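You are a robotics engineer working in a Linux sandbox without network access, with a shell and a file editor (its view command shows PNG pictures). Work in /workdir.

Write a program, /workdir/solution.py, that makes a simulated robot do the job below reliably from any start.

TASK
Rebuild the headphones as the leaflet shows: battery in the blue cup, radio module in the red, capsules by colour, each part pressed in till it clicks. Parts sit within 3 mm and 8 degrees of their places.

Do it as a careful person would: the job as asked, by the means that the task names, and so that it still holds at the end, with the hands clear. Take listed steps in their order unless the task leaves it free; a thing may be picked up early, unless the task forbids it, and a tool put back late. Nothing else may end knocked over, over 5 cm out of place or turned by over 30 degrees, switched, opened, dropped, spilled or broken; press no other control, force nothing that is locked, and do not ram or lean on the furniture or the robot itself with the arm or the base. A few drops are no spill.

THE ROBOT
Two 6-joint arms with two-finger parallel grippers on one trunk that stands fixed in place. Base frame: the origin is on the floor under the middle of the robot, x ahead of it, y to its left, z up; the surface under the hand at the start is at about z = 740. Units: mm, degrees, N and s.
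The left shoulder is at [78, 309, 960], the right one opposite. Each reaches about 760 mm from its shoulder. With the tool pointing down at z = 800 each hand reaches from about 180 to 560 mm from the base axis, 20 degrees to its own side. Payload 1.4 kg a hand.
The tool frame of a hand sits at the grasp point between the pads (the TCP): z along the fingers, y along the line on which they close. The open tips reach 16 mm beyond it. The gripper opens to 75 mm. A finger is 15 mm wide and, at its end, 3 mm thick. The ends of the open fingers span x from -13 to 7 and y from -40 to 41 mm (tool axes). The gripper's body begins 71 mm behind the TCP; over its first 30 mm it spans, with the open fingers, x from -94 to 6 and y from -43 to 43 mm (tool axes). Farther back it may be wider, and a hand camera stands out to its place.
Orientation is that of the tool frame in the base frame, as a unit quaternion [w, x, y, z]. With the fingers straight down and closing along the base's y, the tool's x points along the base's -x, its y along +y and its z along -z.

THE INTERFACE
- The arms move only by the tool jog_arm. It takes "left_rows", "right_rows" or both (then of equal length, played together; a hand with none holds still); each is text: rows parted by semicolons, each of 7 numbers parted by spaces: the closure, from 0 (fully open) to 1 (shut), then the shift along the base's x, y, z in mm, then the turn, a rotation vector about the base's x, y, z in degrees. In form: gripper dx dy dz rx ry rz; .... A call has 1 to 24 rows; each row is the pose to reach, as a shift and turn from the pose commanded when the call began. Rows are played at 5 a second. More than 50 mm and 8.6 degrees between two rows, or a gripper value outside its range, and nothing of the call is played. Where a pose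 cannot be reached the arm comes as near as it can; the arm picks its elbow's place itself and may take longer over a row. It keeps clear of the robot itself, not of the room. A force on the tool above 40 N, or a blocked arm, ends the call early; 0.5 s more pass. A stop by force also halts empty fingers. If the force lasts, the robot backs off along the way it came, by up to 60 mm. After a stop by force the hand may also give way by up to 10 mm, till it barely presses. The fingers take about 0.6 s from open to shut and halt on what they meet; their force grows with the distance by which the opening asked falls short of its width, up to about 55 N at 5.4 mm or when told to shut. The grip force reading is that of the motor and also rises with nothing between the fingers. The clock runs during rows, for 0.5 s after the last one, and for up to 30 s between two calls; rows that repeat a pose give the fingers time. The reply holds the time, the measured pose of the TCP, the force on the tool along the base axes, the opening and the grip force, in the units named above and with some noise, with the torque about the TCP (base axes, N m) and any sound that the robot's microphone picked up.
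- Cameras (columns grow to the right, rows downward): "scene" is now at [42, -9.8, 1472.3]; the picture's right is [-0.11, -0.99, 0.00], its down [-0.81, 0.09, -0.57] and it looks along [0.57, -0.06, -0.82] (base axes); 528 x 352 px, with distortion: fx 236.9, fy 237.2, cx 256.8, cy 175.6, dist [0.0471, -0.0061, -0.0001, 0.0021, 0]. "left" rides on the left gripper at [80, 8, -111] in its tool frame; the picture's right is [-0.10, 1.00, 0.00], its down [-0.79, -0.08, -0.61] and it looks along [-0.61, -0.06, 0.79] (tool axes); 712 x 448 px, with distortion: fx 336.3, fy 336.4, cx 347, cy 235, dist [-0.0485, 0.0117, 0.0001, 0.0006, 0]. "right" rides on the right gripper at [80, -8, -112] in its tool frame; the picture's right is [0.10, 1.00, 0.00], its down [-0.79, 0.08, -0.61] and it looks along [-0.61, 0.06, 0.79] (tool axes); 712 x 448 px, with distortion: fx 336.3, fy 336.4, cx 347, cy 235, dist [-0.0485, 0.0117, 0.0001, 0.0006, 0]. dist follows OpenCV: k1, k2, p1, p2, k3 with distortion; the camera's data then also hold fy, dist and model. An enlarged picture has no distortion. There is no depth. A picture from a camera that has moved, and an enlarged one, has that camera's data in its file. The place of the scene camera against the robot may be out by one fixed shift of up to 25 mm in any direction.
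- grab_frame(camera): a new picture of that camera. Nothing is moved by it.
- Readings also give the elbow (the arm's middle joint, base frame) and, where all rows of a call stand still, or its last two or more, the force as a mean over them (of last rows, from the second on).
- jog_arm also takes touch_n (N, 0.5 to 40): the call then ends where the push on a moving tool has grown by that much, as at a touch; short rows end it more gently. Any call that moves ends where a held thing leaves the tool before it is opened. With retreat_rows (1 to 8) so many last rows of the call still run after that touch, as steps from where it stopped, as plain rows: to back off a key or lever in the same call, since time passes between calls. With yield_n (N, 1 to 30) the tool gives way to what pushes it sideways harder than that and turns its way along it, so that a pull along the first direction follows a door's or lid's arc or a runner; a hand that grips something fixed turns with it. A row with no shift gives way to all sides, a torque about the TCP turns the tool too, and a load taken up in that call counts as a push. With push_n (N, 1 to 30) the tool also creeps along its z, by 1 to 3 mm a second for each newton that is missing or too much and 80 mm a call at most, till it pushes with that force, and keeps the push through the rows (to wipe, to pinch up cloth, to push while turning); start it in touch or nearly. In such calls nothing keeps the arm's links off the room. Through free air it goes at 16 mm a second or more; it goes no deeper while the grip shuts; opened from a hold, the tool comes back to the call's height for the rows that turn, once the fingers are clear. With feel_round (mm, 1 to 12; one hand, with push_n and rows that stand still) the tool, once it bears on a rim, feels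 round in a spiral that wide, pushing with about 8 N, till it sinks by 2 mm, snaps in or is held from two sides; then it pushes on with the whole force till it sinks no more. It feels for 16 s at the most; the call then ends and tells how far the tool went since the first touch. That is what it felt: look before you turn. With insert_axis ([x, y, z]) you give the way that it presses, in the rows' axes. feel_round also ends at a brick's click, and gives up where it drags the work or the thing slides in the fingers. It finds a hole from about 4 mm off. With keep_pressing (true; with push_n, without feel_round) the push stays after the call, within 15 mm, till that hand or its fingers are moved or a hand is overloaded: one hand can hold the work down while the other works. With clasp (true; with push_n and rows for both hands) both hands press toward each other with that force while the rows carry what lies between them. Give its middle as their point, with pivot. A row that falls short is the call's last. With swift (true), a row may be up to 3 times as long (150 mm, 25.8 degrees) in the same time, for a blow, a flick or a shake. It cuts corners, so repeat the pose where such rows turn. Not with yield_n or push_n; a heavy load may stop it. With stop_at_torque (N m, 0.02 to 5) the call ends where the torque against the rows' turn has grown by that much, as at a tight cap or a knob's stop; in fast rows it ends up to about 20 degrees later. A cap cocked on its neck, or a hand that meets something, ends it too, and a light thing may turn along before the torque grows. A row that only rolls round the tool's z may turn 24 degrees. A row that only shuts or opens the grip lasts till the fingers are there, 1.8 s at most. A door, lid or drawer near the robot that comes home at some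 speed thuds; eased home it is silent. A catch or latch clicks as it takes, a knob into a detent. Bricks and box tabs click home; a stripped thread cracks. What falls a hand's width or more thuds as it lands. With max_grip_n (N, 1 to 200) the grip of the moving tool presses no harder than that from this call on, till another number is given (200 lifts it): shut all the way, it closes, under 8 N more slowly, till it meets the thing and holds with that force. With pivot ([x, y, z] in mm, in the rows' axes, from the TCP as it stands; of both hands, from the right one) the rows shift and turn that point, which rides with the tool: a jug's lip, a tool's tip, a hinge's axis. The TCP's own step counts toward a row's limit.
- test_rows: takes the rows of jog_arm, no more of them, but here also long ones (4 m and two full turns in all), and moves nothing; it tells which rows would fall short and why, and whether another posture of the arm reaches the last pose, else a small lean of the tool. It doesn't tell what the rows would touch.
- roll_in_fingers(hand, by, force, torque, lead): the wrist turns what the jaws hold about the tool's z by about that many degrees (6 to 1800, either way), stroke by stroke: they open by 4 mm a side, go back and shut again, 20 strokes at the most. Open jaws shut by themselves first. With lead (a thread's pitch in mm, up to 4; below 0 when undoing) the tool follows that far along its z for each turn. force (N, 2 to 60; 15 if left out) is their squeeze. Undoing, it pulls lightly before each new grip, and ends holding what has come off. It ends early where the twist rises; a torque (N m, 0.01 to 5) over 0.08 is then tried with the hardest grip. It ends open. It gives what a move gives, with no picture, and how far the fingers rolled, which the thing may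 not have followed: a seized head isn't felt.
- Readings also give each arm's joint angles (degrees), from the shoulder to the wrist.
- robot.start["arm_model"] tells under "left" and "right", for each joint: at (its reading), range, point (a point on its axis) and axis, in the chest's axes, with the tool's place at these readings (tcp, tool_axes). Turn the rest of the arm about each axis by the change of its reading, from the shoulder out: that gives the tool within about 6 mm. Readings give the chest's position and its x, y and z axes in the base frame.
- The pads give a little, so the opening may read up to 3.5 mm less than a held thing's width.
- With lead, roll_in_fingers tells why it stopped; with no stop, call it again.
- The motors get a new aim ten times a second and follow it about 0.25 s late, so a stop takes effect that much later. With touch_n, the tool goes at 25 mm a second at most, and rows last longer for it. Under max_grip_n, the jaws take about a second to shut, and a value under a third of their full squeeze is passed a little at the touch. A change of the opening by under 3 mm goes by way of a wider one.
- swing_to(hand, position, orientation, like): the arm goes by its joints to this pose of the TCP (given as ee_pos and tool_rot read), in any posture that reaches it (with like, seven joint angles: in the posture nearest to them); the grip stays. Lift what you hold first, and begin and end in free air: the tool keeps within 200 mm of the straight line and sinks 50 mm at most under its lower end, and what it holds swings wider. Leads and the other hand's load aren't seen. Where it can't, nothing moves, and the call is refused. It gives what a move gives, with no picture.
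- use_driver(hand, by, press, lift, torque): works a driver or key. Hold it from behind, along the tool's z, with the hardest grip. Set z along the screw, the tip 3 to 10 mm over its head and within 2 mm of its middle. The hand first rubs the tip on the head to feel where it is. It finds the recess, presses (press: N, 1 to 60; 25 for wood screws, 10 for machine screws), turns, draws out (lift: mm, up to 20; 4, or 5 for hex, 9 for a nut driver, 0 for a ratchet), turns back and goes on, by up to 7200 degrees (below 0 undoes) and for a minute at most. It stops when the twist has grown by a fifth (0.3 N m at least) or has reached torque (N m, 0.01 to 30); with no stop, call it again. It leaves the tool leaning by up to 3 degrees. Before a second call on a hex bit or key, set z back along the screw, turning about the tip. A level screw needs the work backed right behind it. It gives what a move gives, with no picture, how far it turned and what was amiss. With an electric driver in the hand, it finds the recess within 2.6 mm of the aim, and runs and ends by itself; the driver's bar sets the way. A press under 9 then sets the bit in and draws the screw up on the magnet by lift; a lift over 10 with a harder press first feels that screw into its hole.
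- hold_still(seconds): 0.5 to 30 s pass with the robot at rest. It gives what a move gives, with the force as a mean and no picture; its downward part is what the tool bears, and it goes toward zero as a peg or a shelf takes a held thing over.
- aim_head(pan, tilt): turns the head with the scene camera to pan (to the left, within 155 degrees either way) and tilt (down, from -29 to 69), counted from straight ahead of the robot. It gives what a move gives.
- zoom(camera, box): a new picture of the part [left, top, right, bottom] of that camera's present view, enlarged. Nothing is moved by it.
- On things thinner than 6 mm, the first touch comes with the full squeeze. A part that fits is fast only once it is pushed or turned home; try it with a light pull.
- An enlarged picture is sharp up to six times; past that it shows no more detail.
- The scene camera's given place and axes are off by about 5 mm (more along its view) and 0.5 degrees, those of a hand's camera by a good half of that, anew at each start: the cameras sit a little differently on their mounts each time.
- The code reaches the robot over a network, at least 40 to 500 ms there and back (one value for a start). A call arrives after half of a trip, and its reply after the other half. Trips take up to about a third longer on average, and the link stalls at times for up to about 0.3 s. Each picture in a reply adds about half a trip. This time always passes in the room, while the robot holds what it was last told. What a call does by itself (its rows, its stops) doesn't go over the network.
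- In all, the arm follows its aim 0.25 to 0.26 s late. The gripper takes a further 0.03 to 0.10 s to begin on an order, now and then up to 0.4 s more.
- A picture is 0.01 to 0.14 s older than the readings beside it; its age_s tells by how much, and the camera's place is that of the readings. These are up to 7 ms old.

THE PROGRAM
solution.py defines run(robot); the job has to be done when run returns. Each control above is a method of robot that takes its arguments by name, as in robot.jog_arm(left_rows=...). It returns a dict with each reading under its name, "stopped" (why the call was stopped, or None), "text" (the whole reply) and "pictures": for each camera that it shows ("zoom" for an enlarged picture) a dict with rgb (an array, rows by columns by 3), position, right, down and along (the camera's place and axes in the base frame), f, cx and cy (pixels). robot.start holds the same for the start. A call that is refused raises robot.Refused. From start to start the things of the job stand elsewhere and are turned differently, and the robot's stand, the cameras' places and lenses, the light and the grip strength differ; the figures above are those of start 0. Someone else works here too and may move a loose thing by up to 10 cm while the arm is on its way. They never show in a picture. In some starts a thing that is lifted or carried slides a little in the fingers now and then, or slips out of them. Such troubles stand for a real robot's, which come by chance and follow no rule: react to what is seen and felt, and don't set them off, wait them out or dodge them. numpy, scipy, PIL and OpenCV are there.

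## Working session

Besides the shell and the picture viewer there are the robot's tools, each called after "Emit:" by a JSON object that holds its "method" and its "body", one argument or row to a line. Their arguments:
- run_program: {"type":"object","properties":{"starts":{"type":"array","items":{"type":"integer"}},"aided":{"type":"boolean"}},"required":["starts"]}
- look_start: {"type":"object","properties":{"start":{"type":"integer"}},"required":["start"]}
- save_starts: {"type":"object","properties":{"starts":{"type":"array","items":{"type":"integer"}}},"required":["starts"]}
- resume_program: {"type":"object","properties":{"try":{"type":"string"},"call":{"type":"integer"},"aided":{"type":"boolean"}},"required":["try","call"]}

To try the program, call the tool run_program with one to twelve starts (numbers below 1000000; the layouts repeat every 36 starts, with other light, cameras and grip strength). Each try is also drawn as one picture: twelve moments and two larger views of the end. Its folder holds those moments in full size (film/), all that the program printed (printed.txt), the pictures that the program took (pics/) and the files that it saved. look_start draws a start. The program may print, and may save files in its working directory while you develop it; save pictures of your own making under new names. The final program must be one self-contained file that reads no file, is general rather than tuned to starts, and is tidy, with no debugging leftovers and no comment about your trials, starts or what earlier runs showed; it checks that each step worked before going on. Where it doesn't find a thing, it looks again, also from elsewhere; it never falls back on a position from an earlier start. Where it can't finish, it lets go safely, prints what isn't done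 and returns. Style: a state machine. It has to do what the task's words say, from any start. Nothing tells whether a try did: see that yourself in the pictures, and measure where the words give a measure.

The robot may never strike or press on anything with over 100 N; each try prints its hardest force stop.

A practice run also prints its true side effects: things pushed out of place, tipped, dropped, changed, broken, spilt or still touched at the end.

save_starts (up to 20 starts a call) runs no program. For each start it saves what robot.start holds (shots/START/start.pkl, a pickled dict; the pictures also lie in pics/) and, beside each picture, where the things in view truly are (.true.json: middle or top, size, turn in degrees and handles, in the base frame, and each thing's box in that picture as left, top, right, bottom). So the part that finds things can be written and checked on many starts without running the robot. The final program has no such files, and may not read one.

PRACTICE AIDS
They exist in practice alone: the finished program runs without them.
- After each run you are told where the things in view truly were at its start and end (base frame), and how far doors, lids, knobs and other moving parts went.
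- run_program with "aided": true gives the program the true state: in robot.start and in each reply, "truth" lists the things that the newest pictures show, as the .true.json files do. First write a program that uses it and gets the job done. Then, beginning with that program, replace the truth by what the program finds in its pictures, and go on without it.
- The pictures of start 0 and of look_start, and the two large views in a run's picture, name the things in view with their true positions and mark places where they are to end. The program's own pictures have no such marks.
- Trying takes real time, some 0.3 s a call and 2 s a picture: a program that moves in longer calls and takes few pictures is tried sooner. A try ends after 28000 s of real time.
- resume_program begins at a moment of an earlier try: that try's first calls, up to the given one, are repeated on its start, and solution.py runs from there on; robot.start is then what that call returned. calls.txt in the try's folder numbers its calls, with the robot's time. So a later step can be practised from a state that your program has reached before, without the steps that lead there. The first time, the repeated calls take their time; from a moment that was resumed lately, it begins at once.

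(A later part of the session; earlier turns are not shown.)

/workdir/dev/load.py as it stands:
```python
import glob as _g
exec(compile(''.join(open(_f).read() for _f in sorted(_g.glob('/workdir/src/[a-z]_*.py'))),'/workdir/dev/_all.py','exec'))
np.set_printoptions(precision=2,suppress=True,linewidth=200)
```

```bash
cd /workdir; cat src/g_job.py; cat dev/devjob.py; cat dev/ed.py
```

```text
# ---------------------------------------------------------------------------- the job

VANTAGE = pose((45, 0, -105))
GRIPPED = np.array([1.5, 0.7, 0.5, 0.7, 0.7, 1.5])
SLID = np.array([3.0, 0.7, 3.0, 2.0, 3.0, 2.0])
TOUCHED = np.array([2.0, 2.0, 0, 0, 0, 1.5])
SET_DOWN = np.array([6, 6, 0.05, 0.05, 0.05, 6])
PLANS_PER_STEP, SCANS_PER_STEP = 20, 4
MOVES_PER_GRIP, PRESSES_PER_GRIP = 16, 2


class Job:
    """The state machine. Each state is a method that returns the next state, or None at the end."""

    def __init__(self, robot):
        self.link, self.belief = Link(robot), Belief()
        self.head = Head(self.link, self.belief)
        self.arms = {side: Arm(self.link, side, self.belief) for side in SIDES}
        self.world = World(self.belief)
        self.planner = Planner(self.world)
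        self.steps = [step for stage in STAGES for step in stage]
        self.arm = self.move = self.held = self.gripped = self.imprint = self.target = None
        self.plans = self.scans = self.moves = self.presses = self.clicks_before = 0
        self.surveyed = False

    # ------------------------------------------------------------------------ helpers

    def use(self, side):
        """Makes one arm the working one, with the other out of the way."""
        for arm in self.arms.values():
            if arm.side != side:
                arm.park()
        self.arm = self.arms[side]

    def survey(self):
        for arm in self.arms.values():
            arm.park()
        self.world.survey(self.head, self.head.shoot())

    def view(self, point, sides=tuple(SIDES), yaws=None, turn=0, detail=None):
        """Takes a hand's picture of a point on the table, along one of the yaws or turn off the arm's line."""
        options = []
        for side in sides:
            line_of_arm = np.degrees(np.arctan2(*(point - shoulder(side))[1::-1]))
            for yaw, pitch, back in product(yaws or [line_of_arm + turn], (5, 15, 25), (0, 40, 80, 120)):
                tool = tool_pose(point, yaw, pitch) @ VANTAGE @ pose((back, 0, 0))
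                tool[2, 3] = max(tool[2, 3], TABLE + 100)
                options.append((reach_costs(side, tool) + pitch / 25 + back / 40, side, tool))
        cost, side, tool = min(options, key=lambda option: option[0])
        if not np.isfinite(cost):
            return None
        self.use(side)
        self.arm.closure = 0.0
        self.arm.travel(tool)
        return self.arm.shoot(detail)

    def missing(self):
        """The thing that the next step needs and that is not found, or None."""
        parts = [part for part in self.world.parts if part.kind is self.steps[0].kind]
        if not self.world.frame.found:
            return self.world.frame
        return None if any(part.found for part in parts) else parts[0]

    def see_held(self, shot, spreads):
        """Finds how the part sits in the fingers, within spreads of where it sat. Returns how well it shows."""
        shape, expected = self.move.thing.kind.shape, inverse(self.arm.mount) @ self.held
        axes = in_axes(self.held) @ carried(self.held[:3, 3] - (0, 0, TIP - 5))
        spread = axes @ np.diag(spreads ** 2) @ axes.T
        steps = self.world.random.multivariate_normal(np.zeros(6), spread, 20 if spreads is SLID else 0)
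        starts = [expected] + [expected @ pose(step[:3], step[3:]) for step in steps]
        fit = shot.best_fit(shape, starts, 3 * spreads[0], expected, spread)
        if fit.good(0.45, 12):
            self.held = self.arm.mount @ fit.pose
        self.imprint = Imprint(shot, shape, inverse(self.arm.mount) @ self.held)
        return fit.share

    def sits_well(self, shot):
        """Whether the part has stayed in the fingers, or slid only a little. Hides what is behind it."""
        if not self.imprint.is_in(shot) and self.see_held(shot, SLID) < 0.55:
            return False
        shot.covers.append(apply(inverse(self.arm.mount) @ self.held, self.move.thing.kind.hull()))
        slide = twist(self.held @ inverse(self.gripped))
        return norm(slide[:3]) < 5 and norm(slide[3:]) < 7

    def holding(self):
        return -5 < self.arm.opening - self.move.width < 4

    def clicked(self):
        return self.link.clicks > self.clicks_before

    def destination(self, frame):
        """The tool's pose that puts the held part at its goal, with the frame at this pose."""
        move = self.move
        goal = frame @ move.goal if move.step else move.goal
        if not move.thing.kind.period:
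            goal = goal @ pose(turn=(0, 0, -yaw_of(inverse(move.hold @ self.held))))
        return goal @ inverse(self.held)

    def let_go(self):
        """Opens the fingers, still bearing down a little, and takes them straight up."""
        arm = self.arm
        if arm.lag > 14:
            arm.shift((0, 0, arm.lag - 12, 0, 0, 0), 8)
        arm.set_opening(max(arm.opening, self.move.opening))
        arm.go(raised(arm.tool, HOVER), 10)
        self.held = None

    def press_down(self):
        """Lowers the tool to its target, feels round if it is held up, and presses till the part clicks."""
        arm, spirals = self.arm, [3.5, 5.5, 7.5, 9.0]
        self.belief.loosen(self.world.frame.slots, TOUCHED)
        for _ in range(40):
            rest = gap(arm.tool, self.target)
            held_up = arm.lag > (10 if rest[2] < -0.5 else 18)
            if self.clicked() or rest[2] > 8 or arm.lag > (26 if spirals or rest[2] > -2.5 else FREE_LAG):
                break
            if held_up and spirals:
                moved = arm.shift([*rest[:2], 0, 0, 0, 0]) and (self.clicked() or arm.stir(spirals.pop(0)))
            else:
                moved = arm.shift([*(0.6 * rest[:2] * (arm.lag < 6)), -max(2, arm.lag / 4), 0, 0, 0])
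            if not moved:
                break

    def foot_height(self, tool):
        """How far the lowest point of the held part is over the table, with the tool at this pose."""
        return apply(tool @ self.held, self.move.thing.kind.hull())[:, 2].min() - TABLE

    def fail(self, tool):
        """Makes the planner avoid this pose of the working hand."""
        self.planner.failures[self.arm.side].append(tool)

    # ------------------------------------------------------------------------ states: finding

    def set_up(self):
        """Finds the things with the scene camera."""
        for pan, tilt in ((0, 57), (20, 50), (-20, 50)):
            self.link.call("aim_head", pan=pan, tilt=tilt)
            self.survey()
            if self.world.frame.found:
                self.world.mark_ground()
                return self.calibrate
        return self.give_up

    def calibrate(self):
        """Each hand looks at the frame from three sides, which shows the errors of its arm."""
        world = self.world
        for side in SIDES:
            measured = False
            for turn in (0, 45, -45):
                shot = self.view(apply(world.frame.pose, (0, 40, 15)), [side], turn=turn)
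                if shot:
                    measured = measured or self.arm.measure_mount(shot)
                    world.confirm(self.arm, shot, world.frame)
                    world.glance(self.arm, shot, world.frame)
        return self.plan

    def plan(self):
        if not self.steps:
            return self.finish
        self.plans += 1
        if self.plans > PLANS_PER_STEP or self.scans > SCANS_PER_STEP:
            return self.give_up
        if self.missing():
            return self.scan if self.surveyed else self.hunt
        if self.steps[0].kind is CUSHION and not self.world.parts[0].oriented:
            return self.find_slot
        self.world.mark_ground()
        self.move = self.planner.next_move(self.steps)
        if not self.move:
            self.planner.forget_failures()
        return self.approach if self.move else self.hunt

    def hunt(self):
        """Looks over the whole table with the scene camera."""
        self.survey()
        self.surveyed = True
        return self.plan

    def scan(self):
        """Looks for the missing thing with the hands' cameras: where it was last, then all over the table."""
        world, thing = self.world, self.missing()
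        last = thing.pose[:2, 3]
        grid = np.array(list(product(range(280, 760, 130), range(-260, 261, 130))), float)
        grid = grid[depth_in(world.ground, grid) > -30]
        self.surveyed, self.scans = False, self.scans + 1
        for spot, turn in [(last, 0), (last, 45)] + [(spot, 0) for spot in grid[np.argsort(norm(grid - last))]]:
            shot = self.view(np.append(spot, TABLE + 15), turn=turn)
            if shot and world.search(self.arm, shot, thing, spot, 130):
                break
        return self.plan

    def find_slot(self):
        """Looks at an end of the cushion to learn on which side its slot lies."""
        cushion = self.world.parts[0]
        middle, yaw = apply(cushion.pose, (0, 0, 13)), yaw_of(cushion.pose)
        shot = self.view(middle, yaws=[yaw + turn for turn in (0, 180, 20, -20, 160, -160)], detail=middle)
        if shot and self.world.look(self.arm, shot, cushion):
            self.world.orient(self.arm, shot, cushion)
        return self.plan

    # ------------------------------------------------------------------------ states: taking

    def approach(self):
        """Brings the open hand over the thing, and from there just over its top."""
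        move, thing = self.move, self.move.thing
        self.use(move.side)
        arm, planned = self.arm, thing.pose
        arm.closure = 1 - move.opening / FULL_OPENING
        if not arm.travel(raised(planned @ move.hold, HOVER)):
            self.fail(planned @ move.hold)
            return self.plan
        for low in (True, False):
            shot = arm.shoot()
            if not self.world.look(arm, shot, thing):
                return self.plan
            self.surveyed = False
            moved = gap(planned, thing.pose)
            if self.world.look_around(arm, shot, thing) or norm(moved[:2]) > 15 or abs(moved[5]) > 10:
                return self.plan
            if low:
                arm.go(raised(thing.pose @ move.hold, 23))
        return self.grasp

    def grasp(self):
        """Lowers the fingers round the thing, or into it, and shuts them."""
        arm, move = self.arm, self.move
        grip = move.thing.pose @ move.hold
        rest = arm.settle(grip)
        if norm(rest[:2]) < 4 and abs(rest[2]) < 5 or not move.width and norm(rest[:3]) < 10:
            arm.set_opening(0)
            if self.holding():
                self.held = inverse(move.hold)
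                self.held[[0, 2], 3] = (inverse(arm.tool) @ move.thing.pose)[[0, 2], 3]
                self.moves, self.presses, self.clicks_before = 0, 0, self.link.clicks
                return self.drag if move.thing is self.world.frame or not move.width else self.lift
        self.fail(grip)
        self.let_go()
        return self.plan

    def drag(self):
        """Slides the thing over the table."""
        arm, move, world = self.arm, self.move, self.world
        middle = pose((0, 56, 0))
        path = between(move.thing.pose @ middle, move.goal @ middle) @ inverse(middle)
        touched = min(world.done, key=lambda step: norm(step.seat[:3, 3] - move.hold[:3, 3]), default=None)
        arm.play([arm.reading_for(raised(place @ move.hold, -2 if move.width else 0)) for place in path], (8, 2.5))
        move.thing.put(level(arm.tool @ self.held), SET_DOWN)
        self.let_go()
        if self.link.clicks < self.clicks_before and touched:
            world.part_from(touched)
            self.steps.insert(0, touched)
        return self.review

    def review(self):
        """Looks where the thing that was let go has come to lie."""
        self.world.look(self.arm, self.arm.shoot(), self.move.thing)
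        return self.plan

    def lift(self):
        """Lifts the part a little, and looks how it sits in the fingers."""
        self.move.thing.found = False
        self.arm.go(raised(self.arm.tool, 20), 6)
        if not self.holding():
            return self.recover
        share = self.see_held(self.arm.shoot(), GRIPPED)
        self.gripped = self.held
        return self.carry if share > 0.3 else self.put_back

    def carry(self):
        """Takes the part over its goal, just clear of the others."""
        self.moves += 1
        if self.moves > MOVES_PER_GRIP + 5:
            return self.give_up
        height = self.world.obstacles()[:, 3].max(initial=TABLE + self.world.frame.kind.height) + 20 - TABLE
        self.target = self.destination(self.world.frame.pose)
        above = raised(self.target, height - self.foot_height(self.target))
        arrived = self.arm.travel(above, above[2, 3])
        if not self.holding():
            return self.recover
        if not arrived:
            return self.put_back
        return self.align if self.move.step else self.set_down

    # ------------------------------------------------------------------------ states: placing

    def align(self):
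        """Brings the part just over its seat, as the hand's camera sees both."""
        arm, world, frame = self.arm, self.world, self.world.frame
        if not self.holding():
            return self.recover
        self.moves += 1
        shot = arm.shoot()
        if self.moves > MOVES_PER_GRIP or not (self.sits_well(shot) and world.look(arm, shot, frame)):
            return self.put_back
        self.target = self.destination(arm.tool @ arm.mount @ frame.sighting)
        above = raised(self.target, self.move.thing.kind.entry + 5)
        rest = gap(arm.tool, above)
        if norm(rest[:2]) < 2.5 and abs(rest[2]) < 4 and norm(rest[3:]) < 1.5:
            return self.insert
        if norm(rest[:2]) > 15 or norm(rest[3:]) > 6:
            return self.carry if np.isfinite(reach_costs(arm.side, above)) else self.put_back
        if norm(rest[:2]) > 5:
            arm.shift(rest * (1, 1, 0, 1, 1, 1), 8)
        elif arm.settle(above, 1.5)[2] < -4 and arm.blocked:
            return self.withdraw
        return self.align

    def insert(self):
        """Presses the part in, and lets go once it has clicked."""
        self.press_down()
        if not self.clicked():
            return self.withdraw
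        self.let_go()
        return self.inspect

    def withdraw(self):
        """Lifts a part that has not gone in, to aim it anew."""
        arm = self.arm
        self.presses += 1
        arm.play([arm.read], (8, 3))
        if self.clicked():
            return self.insert
        if not self.holding():
            return self.recover
        arm.go(raised(arm.tool, max(self.move.thing.kind.entry + gap(arm.tool, self.target)[2], 0) + 12), 4)
        return self.align if self.presses < PRESSES_PER_GRIP else self.put_back

    def inspect(self):
        """Checks that the part has not come out again, and that it is not seen off its place."""
        arm, world, part, frame = self.arm, self.world, self.move.thing, self.world.frame
        part.put(frame.pose @ self.move.goal, ON_SEAT)
        shot = arm.shoot()
        seen = world.confirm(arm, shot, part)
        shot.covers.append(apply(world.expect(arm, part)[0], part.kind.hull()))
        off = np.zeros(6)
        if world.confirm(arm, shot, frame) and seen:
            off = twist(inverse(frame.sighting @ self.move.goal) @ part.sighting)
        if self.clicked() and norm(off[:3]) < 5 and norm(off[3:]) < 10:
            world.join(self.steps.pop(0), part)
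            self.plans = self.scans = 0
        return self.plan

    def put_back(self):
        """Gives up this grip, and lays the part on the table to take it anew."""
        if not self.holding():
            return self.recover
        self.fail(self.destination(self.world.frame.pose))
        self.move = self.planner.lay_aside(self.move)
        return self.carry

    def set_down(self):
        """Lowers the part onto the table. If it meets something else, another place is tried."""
        arm = self.arm
        arm.go(raised(arm.tool, 25 - self.foot_height(arm.tool)), 6)
        if arm.lower(self.target[2, 3] - 1.5) > 12 and self.holding():
            return self.put_back
        self.move.thing.put(level(arm.tool @ self.held), SET_DOWN)
        self.let_go()
        return self.review

    def recover(self):
        """The part has left the fingers, and is looked for under the hand."""
        thing = self.move.thing
        thing.put(level(self.arm.tool @ self.held), ON_TABLE)
        thing.found = thing.oriented = False
        self.let_go()
        self.surveyed = True
        return self.plan

    # ------------------------------------------------------------------------ states: ending

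    def finish(self):
        for arm in self.arms.values():
            arm.park()
        print("The headphones are rebuilt.")

    def give_up(self):
        if self.held is not None:
            self.arm.lower(self.arm.tool[2, 3] - self.foot_height(self.arm.tool))
            self.let_go()
        for arm in self.arms.values():
            arm.park()
        print("Not done:", ", ".join(f"{step.kind.name} ({step.cup or 'band'})" for step in self.steps))


def run(robot):
    job = Job(robot)
    state = job.set_up
    while state:
        try:
            state = state()
        except robot.Refused as refusal:
            print("The robot refused a call:", refusal)
            state = None if state == job.give_up else job.give_up
"""dev-only runner: logs states and compares with truth"""
import sys; sys.path.insert(0,'/workdir/dev')
import load, devlog, pickle, time, traceback
from load import *
from sv import KEY,origin
def tr(L,name): return [t for t in L.truth if KEY[name] in t['name'] or (name=='frame' and t['name'].endswith('headphones'))]
def main(robot,stop=lambda job,state:False,hook=None):
    L=devlog.install(vars(load),robot); job=Job(L); L.job=job
    sh=Job.see_held
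    def see_held(self,shot,*a):
        old=self.held; ok=sh(self,shot,*a); f=shot.last
        L.p('    held',ok>.45,'share %.2f n %d'%(f.share,f.count),'change',gap(old,self.held).round(1),'vs nominal',gap(inverse(self.move.hold),self.held).round(1))
        if a[0] is SLID: L.p('    NOTE slid',gap(old,self.held).round(1))
        L.draw(shot,self.move.thing.kind.shape,f.pose,(255,0,255))
        L.recs.append((L.n,'held '+self.move.thing.kind.name,f.pose,list(shot.covers),f.share))
        return ok
    Job.see_held=see_held
    tv=Arm.travel
    def travel(self,target,*a):
        ok=tv(self,target,*a); L.p('    ' +('travel' if ok else 'NOTE travel failed'),gap(self.tool,target).round(1)); return ok
    Arm.travel=travel
    la=World.look_around
    def look_around(self,*a):
        L.quiet=True; m=la(self,*a); L.quiet=False
        if m: L.p('    NOTE neighbour moved')
        return m
    World.look_around=look_around
    mm=Arm.measure_mount
    def measure_mount(self,shot):
        ok=mm(self,shot); L.p('    mount',ok,gap(self.given_mount,self.mount).round(2)); return ok
    Arm.measure_mount=measure_mount
    pl=Arm.play; job.pressing=False
    def play(self,*a,**k):
        r=pl(self,*a,**k)
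        if job.pressing: L.p('        rest',gap(self.tool,job.target).round(1),'lag',gap(self.aim,self.read)[:3].round(1))
        return r
    Arm.play=play
    pd=Job.press_down
    def press_down(self):
        job.pressing=True; pd(self); job.pressing=False
    Job.press_down=press_down
    if hook: hook(L,job)
    state=job.set_up; t0=time.time()
    try:
        while state and not stop(job,state):
            m=job.move
            L.p('STATE',state.__name__,'real %.0f'%(time.time()-t0),*((m.side,m.thing.kind.name,m.width,'pitch %.0f'%(np.degrees(np.arccos(-m.hold[2,2]))*(1 if m.hold[2,0]<=1e-6 else -1)),m.step and m.step.cup,'' if m.step else gap(m.thing.pose,m.goal).round()) if state.__name__=='approach' else ()))
            name=state.__name__; state=state()
            if name in('inspect',):
                L.p('    CLICKED',job.clicked(),'off',twist(inverse(job.world.frame.sighting @ job.move.goal) @ job.move.thing.sighting).round(1) if job.move.thing.sighting is not None else None)
                F=[t for t in L.truth if 'frame' in t['name'] or t['name'].endswith('headphones')]
                for t in L.truth:
                    if F and (KEY[job.move.thing.kind.name] in t['name'] or t is F[0]) and any(k in t['name'] for k in list(KEY.values())+['headphones']) and norm(np.subtract(t['centre'],F[0]['centre']))<125:
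                        L.p('    TRUTH',t['name'],t['centre'],t.get('yaw'),t.get('tilt'),t.get('foot_top_z'),apply(inverse(origin(F[0])),t['centre']).round(1))
    except Exception:
        L.p(traceback.format_exc()); print(traceback.format_exc()[-600:])
    pickle.dump(L.recs,open('recs.pkl','wb'))
    L.p('END real %.0f cpu %.0f'%(time.time()-t0,time.process_time()-L.t0))
def sub(f,a,b,n=1):
    f='/workdir/'+f; s=open(f).read(); assert a in s,(f,a); open(f,'w').write(s.replace(a,b,n))
def span(f,a,b,new):
    f='/workdir/'+f; s=open(f).read(); i=s.index(a); j=s.index(b,i+1) if b else len(s); open(f,'w').write(s[:i]+new+s[j:])
A,B,C,D,E,F,G=['src/'+n+'.py' for n in 'a_head b_shapes c_vision d_arm e_things f_plan g_job'.split()]
```

```bash
cd /workdir; cat dev/tr.sh; ls runs/030_start47; grep -n "STATE\|NOTE\|travel\|stopped\|blocked" runs/030_start47/log.txt | tail -90 | cut -c1-200
```

```text
#!/bin/bash
# compact trace: tr.sh dir from-call to-call
awk -v a=$2 -v b=$3 '/^  #/{n=substr($1,2)+0} n>=a&&n<=b' /workdir/runs/$1/log.txt | sed -E 's/ t[0-9]+ / /; s/F \[[^]]*\] o//; s/ +/ /g; s/real [0-9]+//' | awk '/^ rest/{printf " |%s",$0; next}{printf "\n%s",$0}' | cut -c1-${4:-170}; echo
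calls.txt
film
film.png
log.txt
ov
pics
printed.txt
recs.pkl
solution.py
392:    travel [ 1.5  1.2  0.7 -0.7  0.3 -0.4]
393:STATE align real 501
397:STATE align real 509
400:STATE insert real 513
419:STATE inspect real 529
426:STATE plan real 532
427:STATE approach real 532 left ear pad 20.2 pitch 26 blue 
431:    travel [-2.3 -0.9  3.2  0.1 -0.1  0.2]
434:    travel [ 0.1 -1.8 -5.7  0.3  0.1 -0.1]
442:STATE grasp real 563
445:STATE lift real 569
449:STATE carry real 576
452:    travel [ 2.7  0.3  7.8 -0.3 -0.8  0.4]
453:STATE align real 583
457:STATE align real 591
460:STATE insert real 594
479:STATE inspect real 610
486:STATE plan real 614
487:STATE approach real 614 right ear pad 20.2 pitch 26 red 
491:    travel [-3.4  0.7 -2.2 -0.4  0.8 -0.2]
493:    travel [ 0.9  2.4 -3.5 -0.   0.4 -0. ]
502:STATE grasp real 642
506:STATE lift real 649
510:STATE carry real 656
513:    travel [ 6.5  4.1 10.9  0.4 -2.  -0.1]
514:STATE align real 662
518:STATE align real 667
523:STATE align real 675
526:STATE insert real 680
545:STATE inspect real 703
553:STATE plan real 706
554:STATE find_slot real 706
556:    travel [-7.9 -0.9 -5.8 -0.9  1.3  1.3]
559:STATE plan real 712
560:STATE approach real 714 right frame 20.2 pitch 10 None [  71. -171.    0.    0.    0.  118.]
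562:    travel [ 1.9 -5.7 -7.7 -0.5  0.5 -0.7]
568:STATE grasp real 724
571:STATE drag real 728
577:STATE review real 755
580:STATE plan real 758
581:STATE approach real 758 right cushion 22.8 pitch 10  
585:    travel [-0.7  2.1  1.9  0.6  0.2  0. ]
593:STATE grasp real 774
596:STATE lift real 779
600:STATE carry real 785
603:    travel [ 9.   2.8 16.8  1.4 -2.7  0.2]
604:STATE align real 792
607:    NOTE slid [ 1.6 -0.3  5.3  0.5 -1.5 -0. ]
608:STATE put_back real 795
609:STATE carry real 795
611:  #353 t513 r n12 [1.00 -120.8 56.0 -0.9 -1.1 -0.5 -18.2]  [401.2, -84.0, 859.4] F [-3.8, -3.1, -1.8] o 22.0 stopped in row 12 (right hand): the arm was blocked; the commanded pose is now the meas
612:    travel [-0.5  4.3 -9.1 -0.2  2.1  0.1]
613:STATE set_down real 802
623:STATE review real 817
626:STATE plan real 820
627:STATE approach real 820 right cushion 22.8 pitch 10  
630:    travel [-7.8 -3.8 -9.7 -1.   1.4 -0.2]
636:STATE grasp real 831
639:STATE lift real 834
643:STATE carry real 840
646:    travel [11.5  0.7 22.2  1.9 -3.3  0.3]
647:STATE align real 847
652:STATE put_back real 854
653:STATE carry real 854
656:    travel [-1.2  4.8 -7.1  0.6  1.6 -0.2]
657:STATE set_down real 862
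668:STATE review real 879
671:STATE plan real 881
672:STATE hunt real 881
675:    travel [-11.7  -5.5 -10.6   0.8   2.1   0.4]
679:STATE plan real 891
680:STATE approach real 893 right frame 3 pitch 0 None [-8. 15.  0. -0.  0. 27.]
683:    travel [-0.4 -0.  -5.  -0.2  0.3 -0.2]
691:STATE grasp real 908
694:STATE drag real 912
698:STATE review real 921
701:STATE plan real 923
702:STATE approach real 923 right cushion 22.8 pitch 0  
705:    travel [-1.4  0.  -1.   0.1  0.3  0.7]
712:STATE grasp real 937
715:STATE lift real 941
719:STATE carry real 947
722:    travel [ 1.9 -1.3  2.   0.3 -0.1 -0.3]
723:STATE align real 956
727:STATE align real 965
730:STATE insert real 968
771:STATE inspect real 1007
778:STATE plan real 1010
779:STATE finish real 1010
782:    travel [-0.2  1.4  2.8 -0.2  0.2 -0.4]
```

```bash
cd /workdir; cat dev/devlog.py; cat dev/brief.py; cat dev/off.py
```

```text
"""dev-only: logs calls, overlays and truth; never part of the final program"""
import pickle,time,os,json
import numpy as np, cv2
class Log:
    def __init__(s,robot,G):
        s._r=robot; s.start=robot.start; s.Refused=robot.Refused; s.n=0; s.f=open('log.txt','w'); s.truth=robot.start.get('truth',[]); s.G=G; s.clock=0; s.recs=[]; s.t0=time.process_time(); s.quiet=False
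        os.makedirs('ov',exist_ok=True)
    def p(s,*a): print(*a,file=s.f,flush=True)
    def __getattr__(s,name):
        fn=getattr(s._r,name)
        def call(**k):
            s.n+=1; r=fn(**k)
            if r.get('pictures'): s.truth=r.get('truth',s.truth)
            if name=='jog_arm':
                h='left' if 'left_rows' in k else 'right'; rows=k[h+'_rows'].split(';'); s.clock=r['clock']
                extra=[l for l in r['text'].split('\n') if not l.startswith(('left','right','clock','chest','head','truth','stops so','stopped in'))]+['SHORT '+l[l.index('('):] for l in r['text'].split('\n') if 'out of reach' in l]
                s.p('  #%d t%.0f %s n%d [%s]'%(s.n,r['clock'],h[0],len(rows),' '.join('%.2f'%float(x) if i==0 else '%.1f'%float(x) for i,x in enumerate(rows[-1].split()))),{a:b for a,b in k.items() if 'rows' not in a} or '',r[h+'_ee_pos'],'F',r[h+'_wrist_force'],'o',r[h+'_opening'],r['stopped'] or '',extra or '')
            elif name not in('zoom','hold_still'): s.p('  #%d'%s.n,name,*k.values())
            return r
        return call
def install(G,robot):
    L=Log(robot,G); Shot=G['Shot']; World=G['World']; twist=G['twist']; inverse=G['inverse']
    def draw(shot,shape,T,col):
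        if len(shot.views)>2: return
        if not hasattr(shot,'im'): shot.im=np.clip(shot.views[0].rgb,0,255).astype(np.uint8)[...,::-1].copy(); shot.n=L.n
        for view,P,px,n,c,s in Shot(shot.views[:1],shot.covers).edges(shape,T):
            for u in px: cv2.circle(shot.im,tuple(np.round(u*8).astype(int)),6,col,-1,cv2.LINE_AA,3)
        cv2.imwrite('ov/%04d.jpg'%shot.n,shot.im,[1,88])
    L.draw=draw
    bf=Shot.best_fit
    def best_fit(self,shape,*a):
        f=bf(self,shape,*a); self.last=f; return f
    Shot.best_fit=best_fit
    cf=World.confirm
    def confirm(self,eye,shot,thing,*a):
        e=self.expect(eye,thing)[0]; old=self.surprise; sur=[-1]
        def sp(*b): sur[0]=old(*b); return sur[0]
        self.surprise=sp; ok=cf(self,eye,shot,thing,*a); del self.surprise; f=shot.last
        if not a or sur[0]>12 or a[0]==0.65: L.p('    confirm',thing.kind.name,ok,'share %.2f n %d chi %.0f'%(f.share,f.count,sur[0]),twist(inverse(e)@f.pose).round(1),'at',thing.pose[:3,3].round(1),'%.1f'%G['yaw_of'](thing.pose))
        L.recs.append((L.n,thing.kind.name+(str(len(self.done)) if thing is self.frame else ''),f.pose,list(shot.covers),f.share))
        draw(shot,thing.kind.shape,f.pose,(0,255,0) if ok else (0,0,255)); return ok
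    World.confirm=confirm
    se=World.search
    def search(self,eye,shot,thing,*a):
        t=time.process_time(); ok=se(self,eye,shot,thing,*a)
        L.p('    around' if L.quiet else '    search',thing.kind.name,ok,'at',thing.pose[:3,3].round(1),'%.1f'%G['yaw_of'](thing.pose),'cpu %.1f'%(time.process_time()-t))
        if ok: draw(shot,thing.kind.shape,self.expect(eye,thing)[0],(255,255,0))
        return ok
    World.search=search
    return L
import sys,re,glob
def brief(d):
    o=[]; ins=0; txt=open(d+'/log.txt').read().split('\n'); on=False
    for l in txt:
        s=l.strip()
        m=re.match(r'STATE approach real \d+ (\w)\w+ (.*) ([\d.]+) pitch (-?\d+) (\w*)(.*)',s)
        if m: o.append('\n  %s %s%s%s'%(m[2][:9],m[1],m[4],re.sub(' +',' ',m[6]))); on=True; continue
        if not on and 'Error' not in s: continue
        m=re.match(r'STATE (\w+)',s)
        if m and m[1] not in('grasp','lift','review','carry','align','plan','inspect'): o.append(m[1]+':' if m[1]=='insert' else m[1].upper()); ins=0
        if s.startswith('#'):
            n=s.split()[0]; ins+=1
            if ' n18 ' in s and o[-1].startswith(('insert','o')): o.append('o')
            h=re.search(r"heard: ([^']*)",s)
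            if h: o.append(h[1])
            st=re.search(r' o [\d.]+ ([a-zA-Z][^\[]*)',s)
            if st: o.append('%s STOP(%s)'%(n,st[1][:50]))
        if s.startswith('held'):
            c=[float(x) for x in re.search(r'change \[(.*?)\]',s)[1].split()]; sh=float(s.split()[3])
            if 'False' in s or sh<.7 or abs(c[2])>1.2 or abs(c[4])>2: o.append('%s held(%s %.2f %s)'%(n,s.split()[1][0],sh,c))
        if s.startswith('search'): o.append('%s search(%s %s)'%(n,s.split()[1][:5],'T' if 'True' in s else 'F'))
        if s.startswith(('NOTE','END','File')) or 'Error' in s: o.append(s[:140])
        if s.startswith('CLICKED'):
            c=[float(x) for x in re.search(r'\[(.*?)\]',s)[1].split()]
            if max(map(abs,c[:3]))>1.3 or max(map(abs,c[3:]))>3 or not any(c): o.append('off%s'%c)
        if 'SHORT' in s: o.append(n+'SHORT')
        if 'CLICKED False' in s: o.append('NOCLICK')
    t=' '.join(o); t=re.sub(r'\n  (\S+( \S+)? [lr]-?\d+) +insert: snap(?= *(\n|FIN|END))',r' [\1]',t)
    print(d.split('/')[-1],re.sub(' +',' ',t))
for a in sys.argv[1:]:
    for d in sorted(glob.glob(f'/workdir/runs/{a}*')): brief(d)
import sys; sys.path.insert(0,'/workdir/dev')
import load
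from load import *
import json,glob,pickle
from PIL import Image
def getpic(f):
    p=json.load(open(f[:-4]+'.json')); p['rgb']=np.array(Image.open(f).convert('RGB')); return p
class FakeHead:
    def __init__(s,d,first=0):
        s.fs=[f for f in sorted(glob.glob(d+'/pics/*.png'),key=lambda f:int(f.split('/')[-1].split('_')[0])) if 'scene' in f or 'zoom' in f]
        z=[i for i,f in enumerate(s.fs) if 'zoom' in f]; s.i=z[first*4]-1
    def grab_frame(s,camera): s.i+=1; return {'pictures':{'scene':getpic(s.fs[s.i-1])}}
    def zoom(s,camera,box): s.i+=1; return {'pictures':{'zoom':getpic(s.fs[s.i-1])}}
def over(view,shape,T,im,col=(0,255,0),k=1,covers=()):
    for v,P,px,n,c,s in Shot([view],covers).edges(shape,T):
        for u in px: cv2.circle(im,tuple(np.round(((u+.5)*k-.5)*8).astype(int)),6,col,-1,cv2.LINE_AA,3)
    return im
def rgb8(v,k=1): return cv2.resize(np.clip(v.rgb,0,255).astype(np.uint8),None,fx=k,fy=k,interpolation=cv2.INTER_CUBIC)
import re,functools
@functools.lru_cache(None)
def picmap(d):
    ns=[int(m) for m in re.findall(r'#(\d+) grab_frame (?:left|right)',open(d+'/log.txt').read())]
    fs=sorted([f for f in glob.glob(d+'/pics/*.png') if re.search('left|right',f.split('/')[-1]) and not f.split('/')[-1].startswith('000')],key=lambda f:int(f.split('/')[-1].split('_')[0]))
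    return dict(zip(ns,fs))
def pic(d,n):
    p=getpic(picmap(d)[n]); return View(p,white_balance(p['rgb']))
```

```bash
cd /workdir; sed -n 560,660p runs/030_start47/log.txt | cut -c1-230; grep -n "347\|348\|349\|350\|351\|352\|353" runs/030_start47/calls.txt | cut -c1-400 | head
```

```text
STATE approach real 714 right frame 20.2 pitch 10 None [  71. -171.    0.    0.    0.  118.]
  #320 t456 r n15 [0.49 131.9 27.2 -9.1 -6.2 -4.7 -54.2]  [485.7, -51.9, 857.6] F [4.5, 2.3, 1.7] o 38.9  
    travel [ 1.9 -5.7 -7.7 -0.5  0.5 -0.7]
  #322 grab_frame right
    confirm frame True share 0.70 n 270 chi 13 [-2.6  0.2  0.7 -0.3 -0.1 -0.3] at [507.6 -91.5 740. ] -93.2
  #323 t459 r n4 [0.49 2.2 -2.9 -28.7 -0.6 0.5 -0.9]  [486.6, -53.1, 828.3] F [-11.1, -6.4, -0.5] o 38.9  
  #325 grab_frame right
    confirm frame True share 0.73 n 238 chi 3 [-0.3  0.3  0.2 -0.2  0.1 -0.2] at [507.5 -91.2 740. ] -93.2
STATE grasp real 724
  #326 t462 r n6 [0.49 1.9 -1.1 -21.0 0.3 -0.4 -0.4]  [488.3, -55.3, 805.5] F [-10.3, -5.1, 0.6] o 38.9  
  #327 t464 r n3 [1.00 0.0 0.0 0.0 0.0 0.0 0.0]  [489.0, -55.3, 805.5] F [-1.8, -0.7, 0.1] o 18.8  
STATE drag real 728
  #328 t469 r n24 [1.00 -8.8 -138.0 -5.3 4.5 1.6 55.6]  [478.4, -189.6, 804.9] F [9.5, 1.8, 2.6] o 18.8  
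  #329 t475 r n24 [1.00 71.0 -105.8 0.7 5.2 0.2 57.6]  [545.8, -296.1, 804.8] F [-2.0, 1.2, 2.3] o 18.8  
  #330 t476 r n2 [1.00 7.6 -5.9 0.1 0.4 -0.0 4.8]  [555.7, -304.1, 805.0] F [14.4, 0.8, 2.2] o 18.8  
  #331 t477 r n3 [0.49 0.0 0.0 0.0 0.0 0.0 0.0]  [558.7, -305.3, 801.8] F [0.9, 1.1, 0.3] o 38.1  
  #332 t479 r n5 [0.49 -0.6 0.5 43.4 -0.2 -0.5 -0.5]  [556.5, -306.4, 834.3] F [14.8, 0.5, -1.3] o 38.1  
STATE review real 755
  #334 grab_frame right
    confirm frame True share 0.65 n 227 chi 5 [ 5.9 -3.1  1.1 -0.2 -0.2 -2.5] at [ 581.1 -262.8  740. ] 21.3
STATE plan real 758
STATE approach real 758 right cushion 22.8 pitch 10  
  #335 t482 r n1 [0.46 -8.7 -0.8 8.9 -0.4 0.2 0.0]  [546.8, -306.9, 843.7] F [-6.5, 0.0, -2.4] o 41.1  
  #336 t488 r n24 [0.46 -151.0 224.8 -42.9 -5.6 -1.2 -60.7]  [399.7, -81.7, 810.9] F [-1.0, -1.1, 0.5] o 41.1  
  #337 t489 r n1 [0.46 0.0 0.0 -2.3 0.0 0.0 0.0]  [399.0, -81.9, 808.2] F [1.8, 0.3, 0.4] o 41.1  
    travel [-0.7  2.1  1.9  0.6  0.2  0. ]
  #339 grab_frame right
    confirm cushion True share 0.96 n 69 chi 1 [-0.2  0.4  0.  -0.1  0.1  0.2] at [394.5 -72.  740. ] 3.2
    confirm frame True share 0.72 n 147 chi 20 [-2.4 -0.1 -0.2 -0.4 -0.3  0.3] at [ 579.6 -262.6  740. ] 21.7
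  #340 t491 r n3 [0.46 -1.1 2.3 -20.2 0.6 0.2 -0.0]  [397.3, -79.2, 788.3] F [-6.0, -3.8, 1.1] o 41.1  
  #342 grab_frame right
    confirm cushion True share 0.97 n 70 chi 1 [ 0.1  0.4  0.1 -0.   0.1  0.2] at [394.6 -72.  740. ] 3.3
    around frame False at [ 579.6 -262.7  740. ] 21.7 cpu 2.4
STATE grasp real 774
  #343 t497 r n6 [0.46 0.6 -0.1 -23.5 -0.1 0.1 0.3]  [399.4, -79.6, 765.3] F [0.6, -0.4, 0.7] o 41.1  
  #344 t499 r n3 [1.00 0.0 0.0 0.0 0.0 0.0 0.0]  [398.6, -79.8, 763.8] F [-0.9, -1.3, 0.7] o 22.1  
STATE lift real 779
  #345 t500 r n4 [1.00 0.2 -0.2 19.2 0.0 -0.1 -0.3]  [395.8, -81.4, 776.9] F [0.8, -0.6, -0.8] o 22.1  
  #347 grab_frame right
    held True share 0.95 n 36 change [ 0.3  0.1  0.   0.   0.1 -0.1] vs nominal [ 0.5  0.1 -1.3  0.   0.1 -0.1]
STATE carry real 785
  #348 t503 r n5 [1.00 -2.8 -1.6 62.0 -0.4 0.8 0.1]  [393.5, -82.9, 839.1] F [-2.5, -2.2, -0.8] o 22.1  
  #349 t506 r n12 [1.00 136.1 -51.1 0.2 2.7 -0.3 18.3]  [523.4, -136.6, 829.9] F [4.0, 1.0, -1.6] o 22.0  
    travel [ 9.   2.8 16.8  1.4 -2.7  0.2]
STATE align real 792
  #351 grab_frame right
    held True share 0.76 n 32 change [ 1.6 -0.3  5.3  0.5 -1.5 -0. ] vs nominal [ 2.1 -0.2  4.   0.5 -1.4 -0.1]
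    NOTE slid [ 1.6 -0.3  5.3  0.5 -1.5 -0. ]
STATE put_back real 795
STATE carry real 795
  #352 t509 r n2 [1.00 -1.1 -0.4 22.1 0.3 -1.2 0.0]  [529.3, -132.4, 862.9] F [5.4, 1.6, -2.1] o 22.0  
  #353 t513 r n12 [1.00 -120.8 56.0 -0.9 -1.1 -0.5 -18.2]  [401.2, -84.0, 859.4] F [-3.8, -3.1, -1.8] o 22.0 stopped in row 12 (right hand): the arm was blocked; the commanded pose is now the measured one 
    travel [-0.5  4.3 -9.1 -0.2  2.1  0.1]
STATE set_down real 802
  #354 t516 r n11 [1.00 -0.5 0.1 -63.9 -0.0 -0.0 -0.0]  [403.2, -82.3, 800.9] F [0.7, 1.6, -0.5] o 22.0  
  #355 t517 r n3 [1.00 0.0 0.0 -8.0 0.0 0.0 0.0]  [408.2, -79.4, 795.7] F [0.4, -0.3, 0.5] o 22.0  
  #356 t518 r n3 [1.00 0.0 0.0 -8.0 0.0 0.0 0.0]  [408.5, -79.8, 787.6] F [-3.0, -2.0, 1.7] o 22.0  
  #357 t519 r n3 [1.00 0.0 0.0 -8.0 0.0 0.0 0.0]  [408.4, -80.1, 779.8] F [-3.1, -1.6, 1.8] o 22.0  
  #358 t521 r n3 [1.00 0.0 0.0 -8.0 0.0 0.0 0.0]  [408.6, -79.1, 773.2] F [-0.4, 0.4, 2.3] o 22.0  
  #359 t522 r n2 [1.00 0.0 0.0 -6.2 0.0 0.0 0.0]  [408.4, -78.9, 773.1] F [0.4, 1.0, 4.6] o 22.0  
  #360 t523 r n1 [1.00 0.0 0.0 3.8 0.0 0.0 0.0]  [408.6, -79.0, 773.4] F [0.4, 1.0, 1.5] o 22.0  
  #361 t524 r n3 [0.46 0.0 0.0 0.0 0.0 0.0 0.0]  [406.7, -80.0, 770.1] F [-0.3, -0.4, 0.4] o 41.3  
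  #362 t526 r n6 [0.46 6.4 3.9 53.8 1.0 -1.4 -0.1]  [411.7, -77.6, 817.0] F [-1.2, -0.1, -1.7] o 41.3  
STATE review real 817
  #364 grab_frame right
    confirm cushion True share 0.97 n 70 chi 0 [-1.1  0.   0.1 -0.1  0.  -0.1] at [403.8 -70.9 740. ] 3.2
STATE plan real 820
STATE approach real 820 right cushion 22.8 pitch 10  
  #365 t529 r n3 [0.46 4.7 2.4 38.4 0.4 -0.7 0.0]  [417.2, -75.9, 854.8] F [-6.6, -2.8, -2.0] o 41.3  
  #366 t531 r n7 [0.46 -3.9 -1.1 -43.2 -2.0 2.6 -0.0]  [415.3, -74.7, 819.1] F [2.1, 0.5, 0.9] o 41.3  
    travel [-7.8 -3.8 -9.7 -1.   1.4 -0.2]
  #368 grab_frame right
    confirm cushion True share 0.97 n 70 chi 1 [ 0.1  0.5 -0.  -0.   0.1 -0. ] at [403.9 -70.6 740. ] 3.1
  #369 t534 r n5 [0.46 -8.1 -3.3 -31.1 -1.1 1.3 -0.2]  [408.1, -78.0, 787.2] F [2.1, 0.0, 1.2] o 41.3  
  #371 grab_frame right
    confirm cushion True share 0.97 n 70 chi 1 [-0.3  0.7  0.  -0.1  0.   0. ] at [404.3 -70.7 740. ] 3.2
STATE grasp real 831
  #372 t537 r n6 [0.46 -0.9 0.4 -22.4 -0.3 0.1 0.2]  [406.2, -77.4, 766.5] F [0.0, -0.5, 1.0] o 41.3  
  #373 t539 r n3 [1.00 0.0 0.0 0.0 0.0 0.0 0.0]  [406.0, -77.3, 765.6] F [-0.9, -1.6, 0.3] o 22.4  
STATE lift real 834
  #374 t540 r n4 [1.00 -0.1 0.2 20.0 -0.1 0.2 -0.1]  [403.0, -79.2, 778.3] F [-0.7, -0.5, -2.1] o 22.4  
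  #376 grab_frame right
    held True share 0.95 n 36 change [ 0.5  0.2  0.  -0.1  0.1  0.2] vs nominal [-0.8  0.2  0.7 -0.1  0.1  0.2]
STATE carry real 840
  #377 t543 r n5 [1.00 -3.1 -2.0 62.0 -0.5 0.7 -0.0]  [399.3, -80.2, 841.5] F [1.0, 0.2, -3.8] o 22.4  
  #378 t546 r n12 [1.00 126.2 -52.6 0.0 2.9 -0.4 18.6]  [518.7, -134.8, 826.5] F [10.1, 4.5, -1.9] o 22.4  
    travel [11.5  0.7 22.2  1.9 -3.3  0.3]
STATE align real 847
  #380 grab_frame right
    confirm frame False share 0.05 n 15 chi -1 [-1.1 -1.2 -0.   0.  -0.1 -0.1] at [ 579.1 -262.2  740. ] 21.8
    confirm frame False share 0.20 n 49 chi -1 [-31.5   9.9  -8.6   1.8   1.9   4.3] at [ 579.1 -262.2  740. ] 21.8
    search frame False at [ 579.1 -262.2  740. ] 21.8 cpu 2.9
STATE put_back real 854
STATE carry real 854
  #381 t552 r n2 [1.00 0.8 -0.0 21.7 0.7 -1.9 -0.0]  [525.1, -132.6, 857.6] F [-6.7, -2.9, -2.0] o 22.4  
  #382 t555 r n12 [1.00 -111.3 54.8 -1.3 -1.0 -2.1 -18.2]  [408.5, -83.4, 853.6] F [-4.1, -2.4, -3.0] o 22.4  
    travel [-1.2  4.8 -7.1  0.6  1.6 -0.2]
STATE set_down real 862
  #383 t558 r n11 [1.00 -0.5 0.1 -62.3 -0.0 -0.0 -0.0]  [418.6, -77.0, 806.4] F [4.7, 3.5, -0.7] o 22.4  
  #384 t559 r n3 [1.00 0.0 0.0 -8.0 0.0 0.0 0.0]  [418.1, -76.2, 797.3] F [0.0, 0.6, 1.2] o 22.4  
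  #385 t561 r n3 [1.00 0.0 0.0 -8.0 0.0 0.0 0.0]  [418.2, -76.9, 789.7] F [-1.1, 0.0, 2.9] o 22.4  
247:247 348.1 s jog_arm
248:248 349.2 s jog_arm
249:249 350.4 s hold_still
250:250 350.5 s grab_frame
347:347 501.6 s grab_frame
348:348 503.3 s jog_arm
349:349 506.4 s jog_arm
350:350 507.6 s hold_still
351:351 507.7 s grab_frame
352:352 509.2 s jog_arm
```

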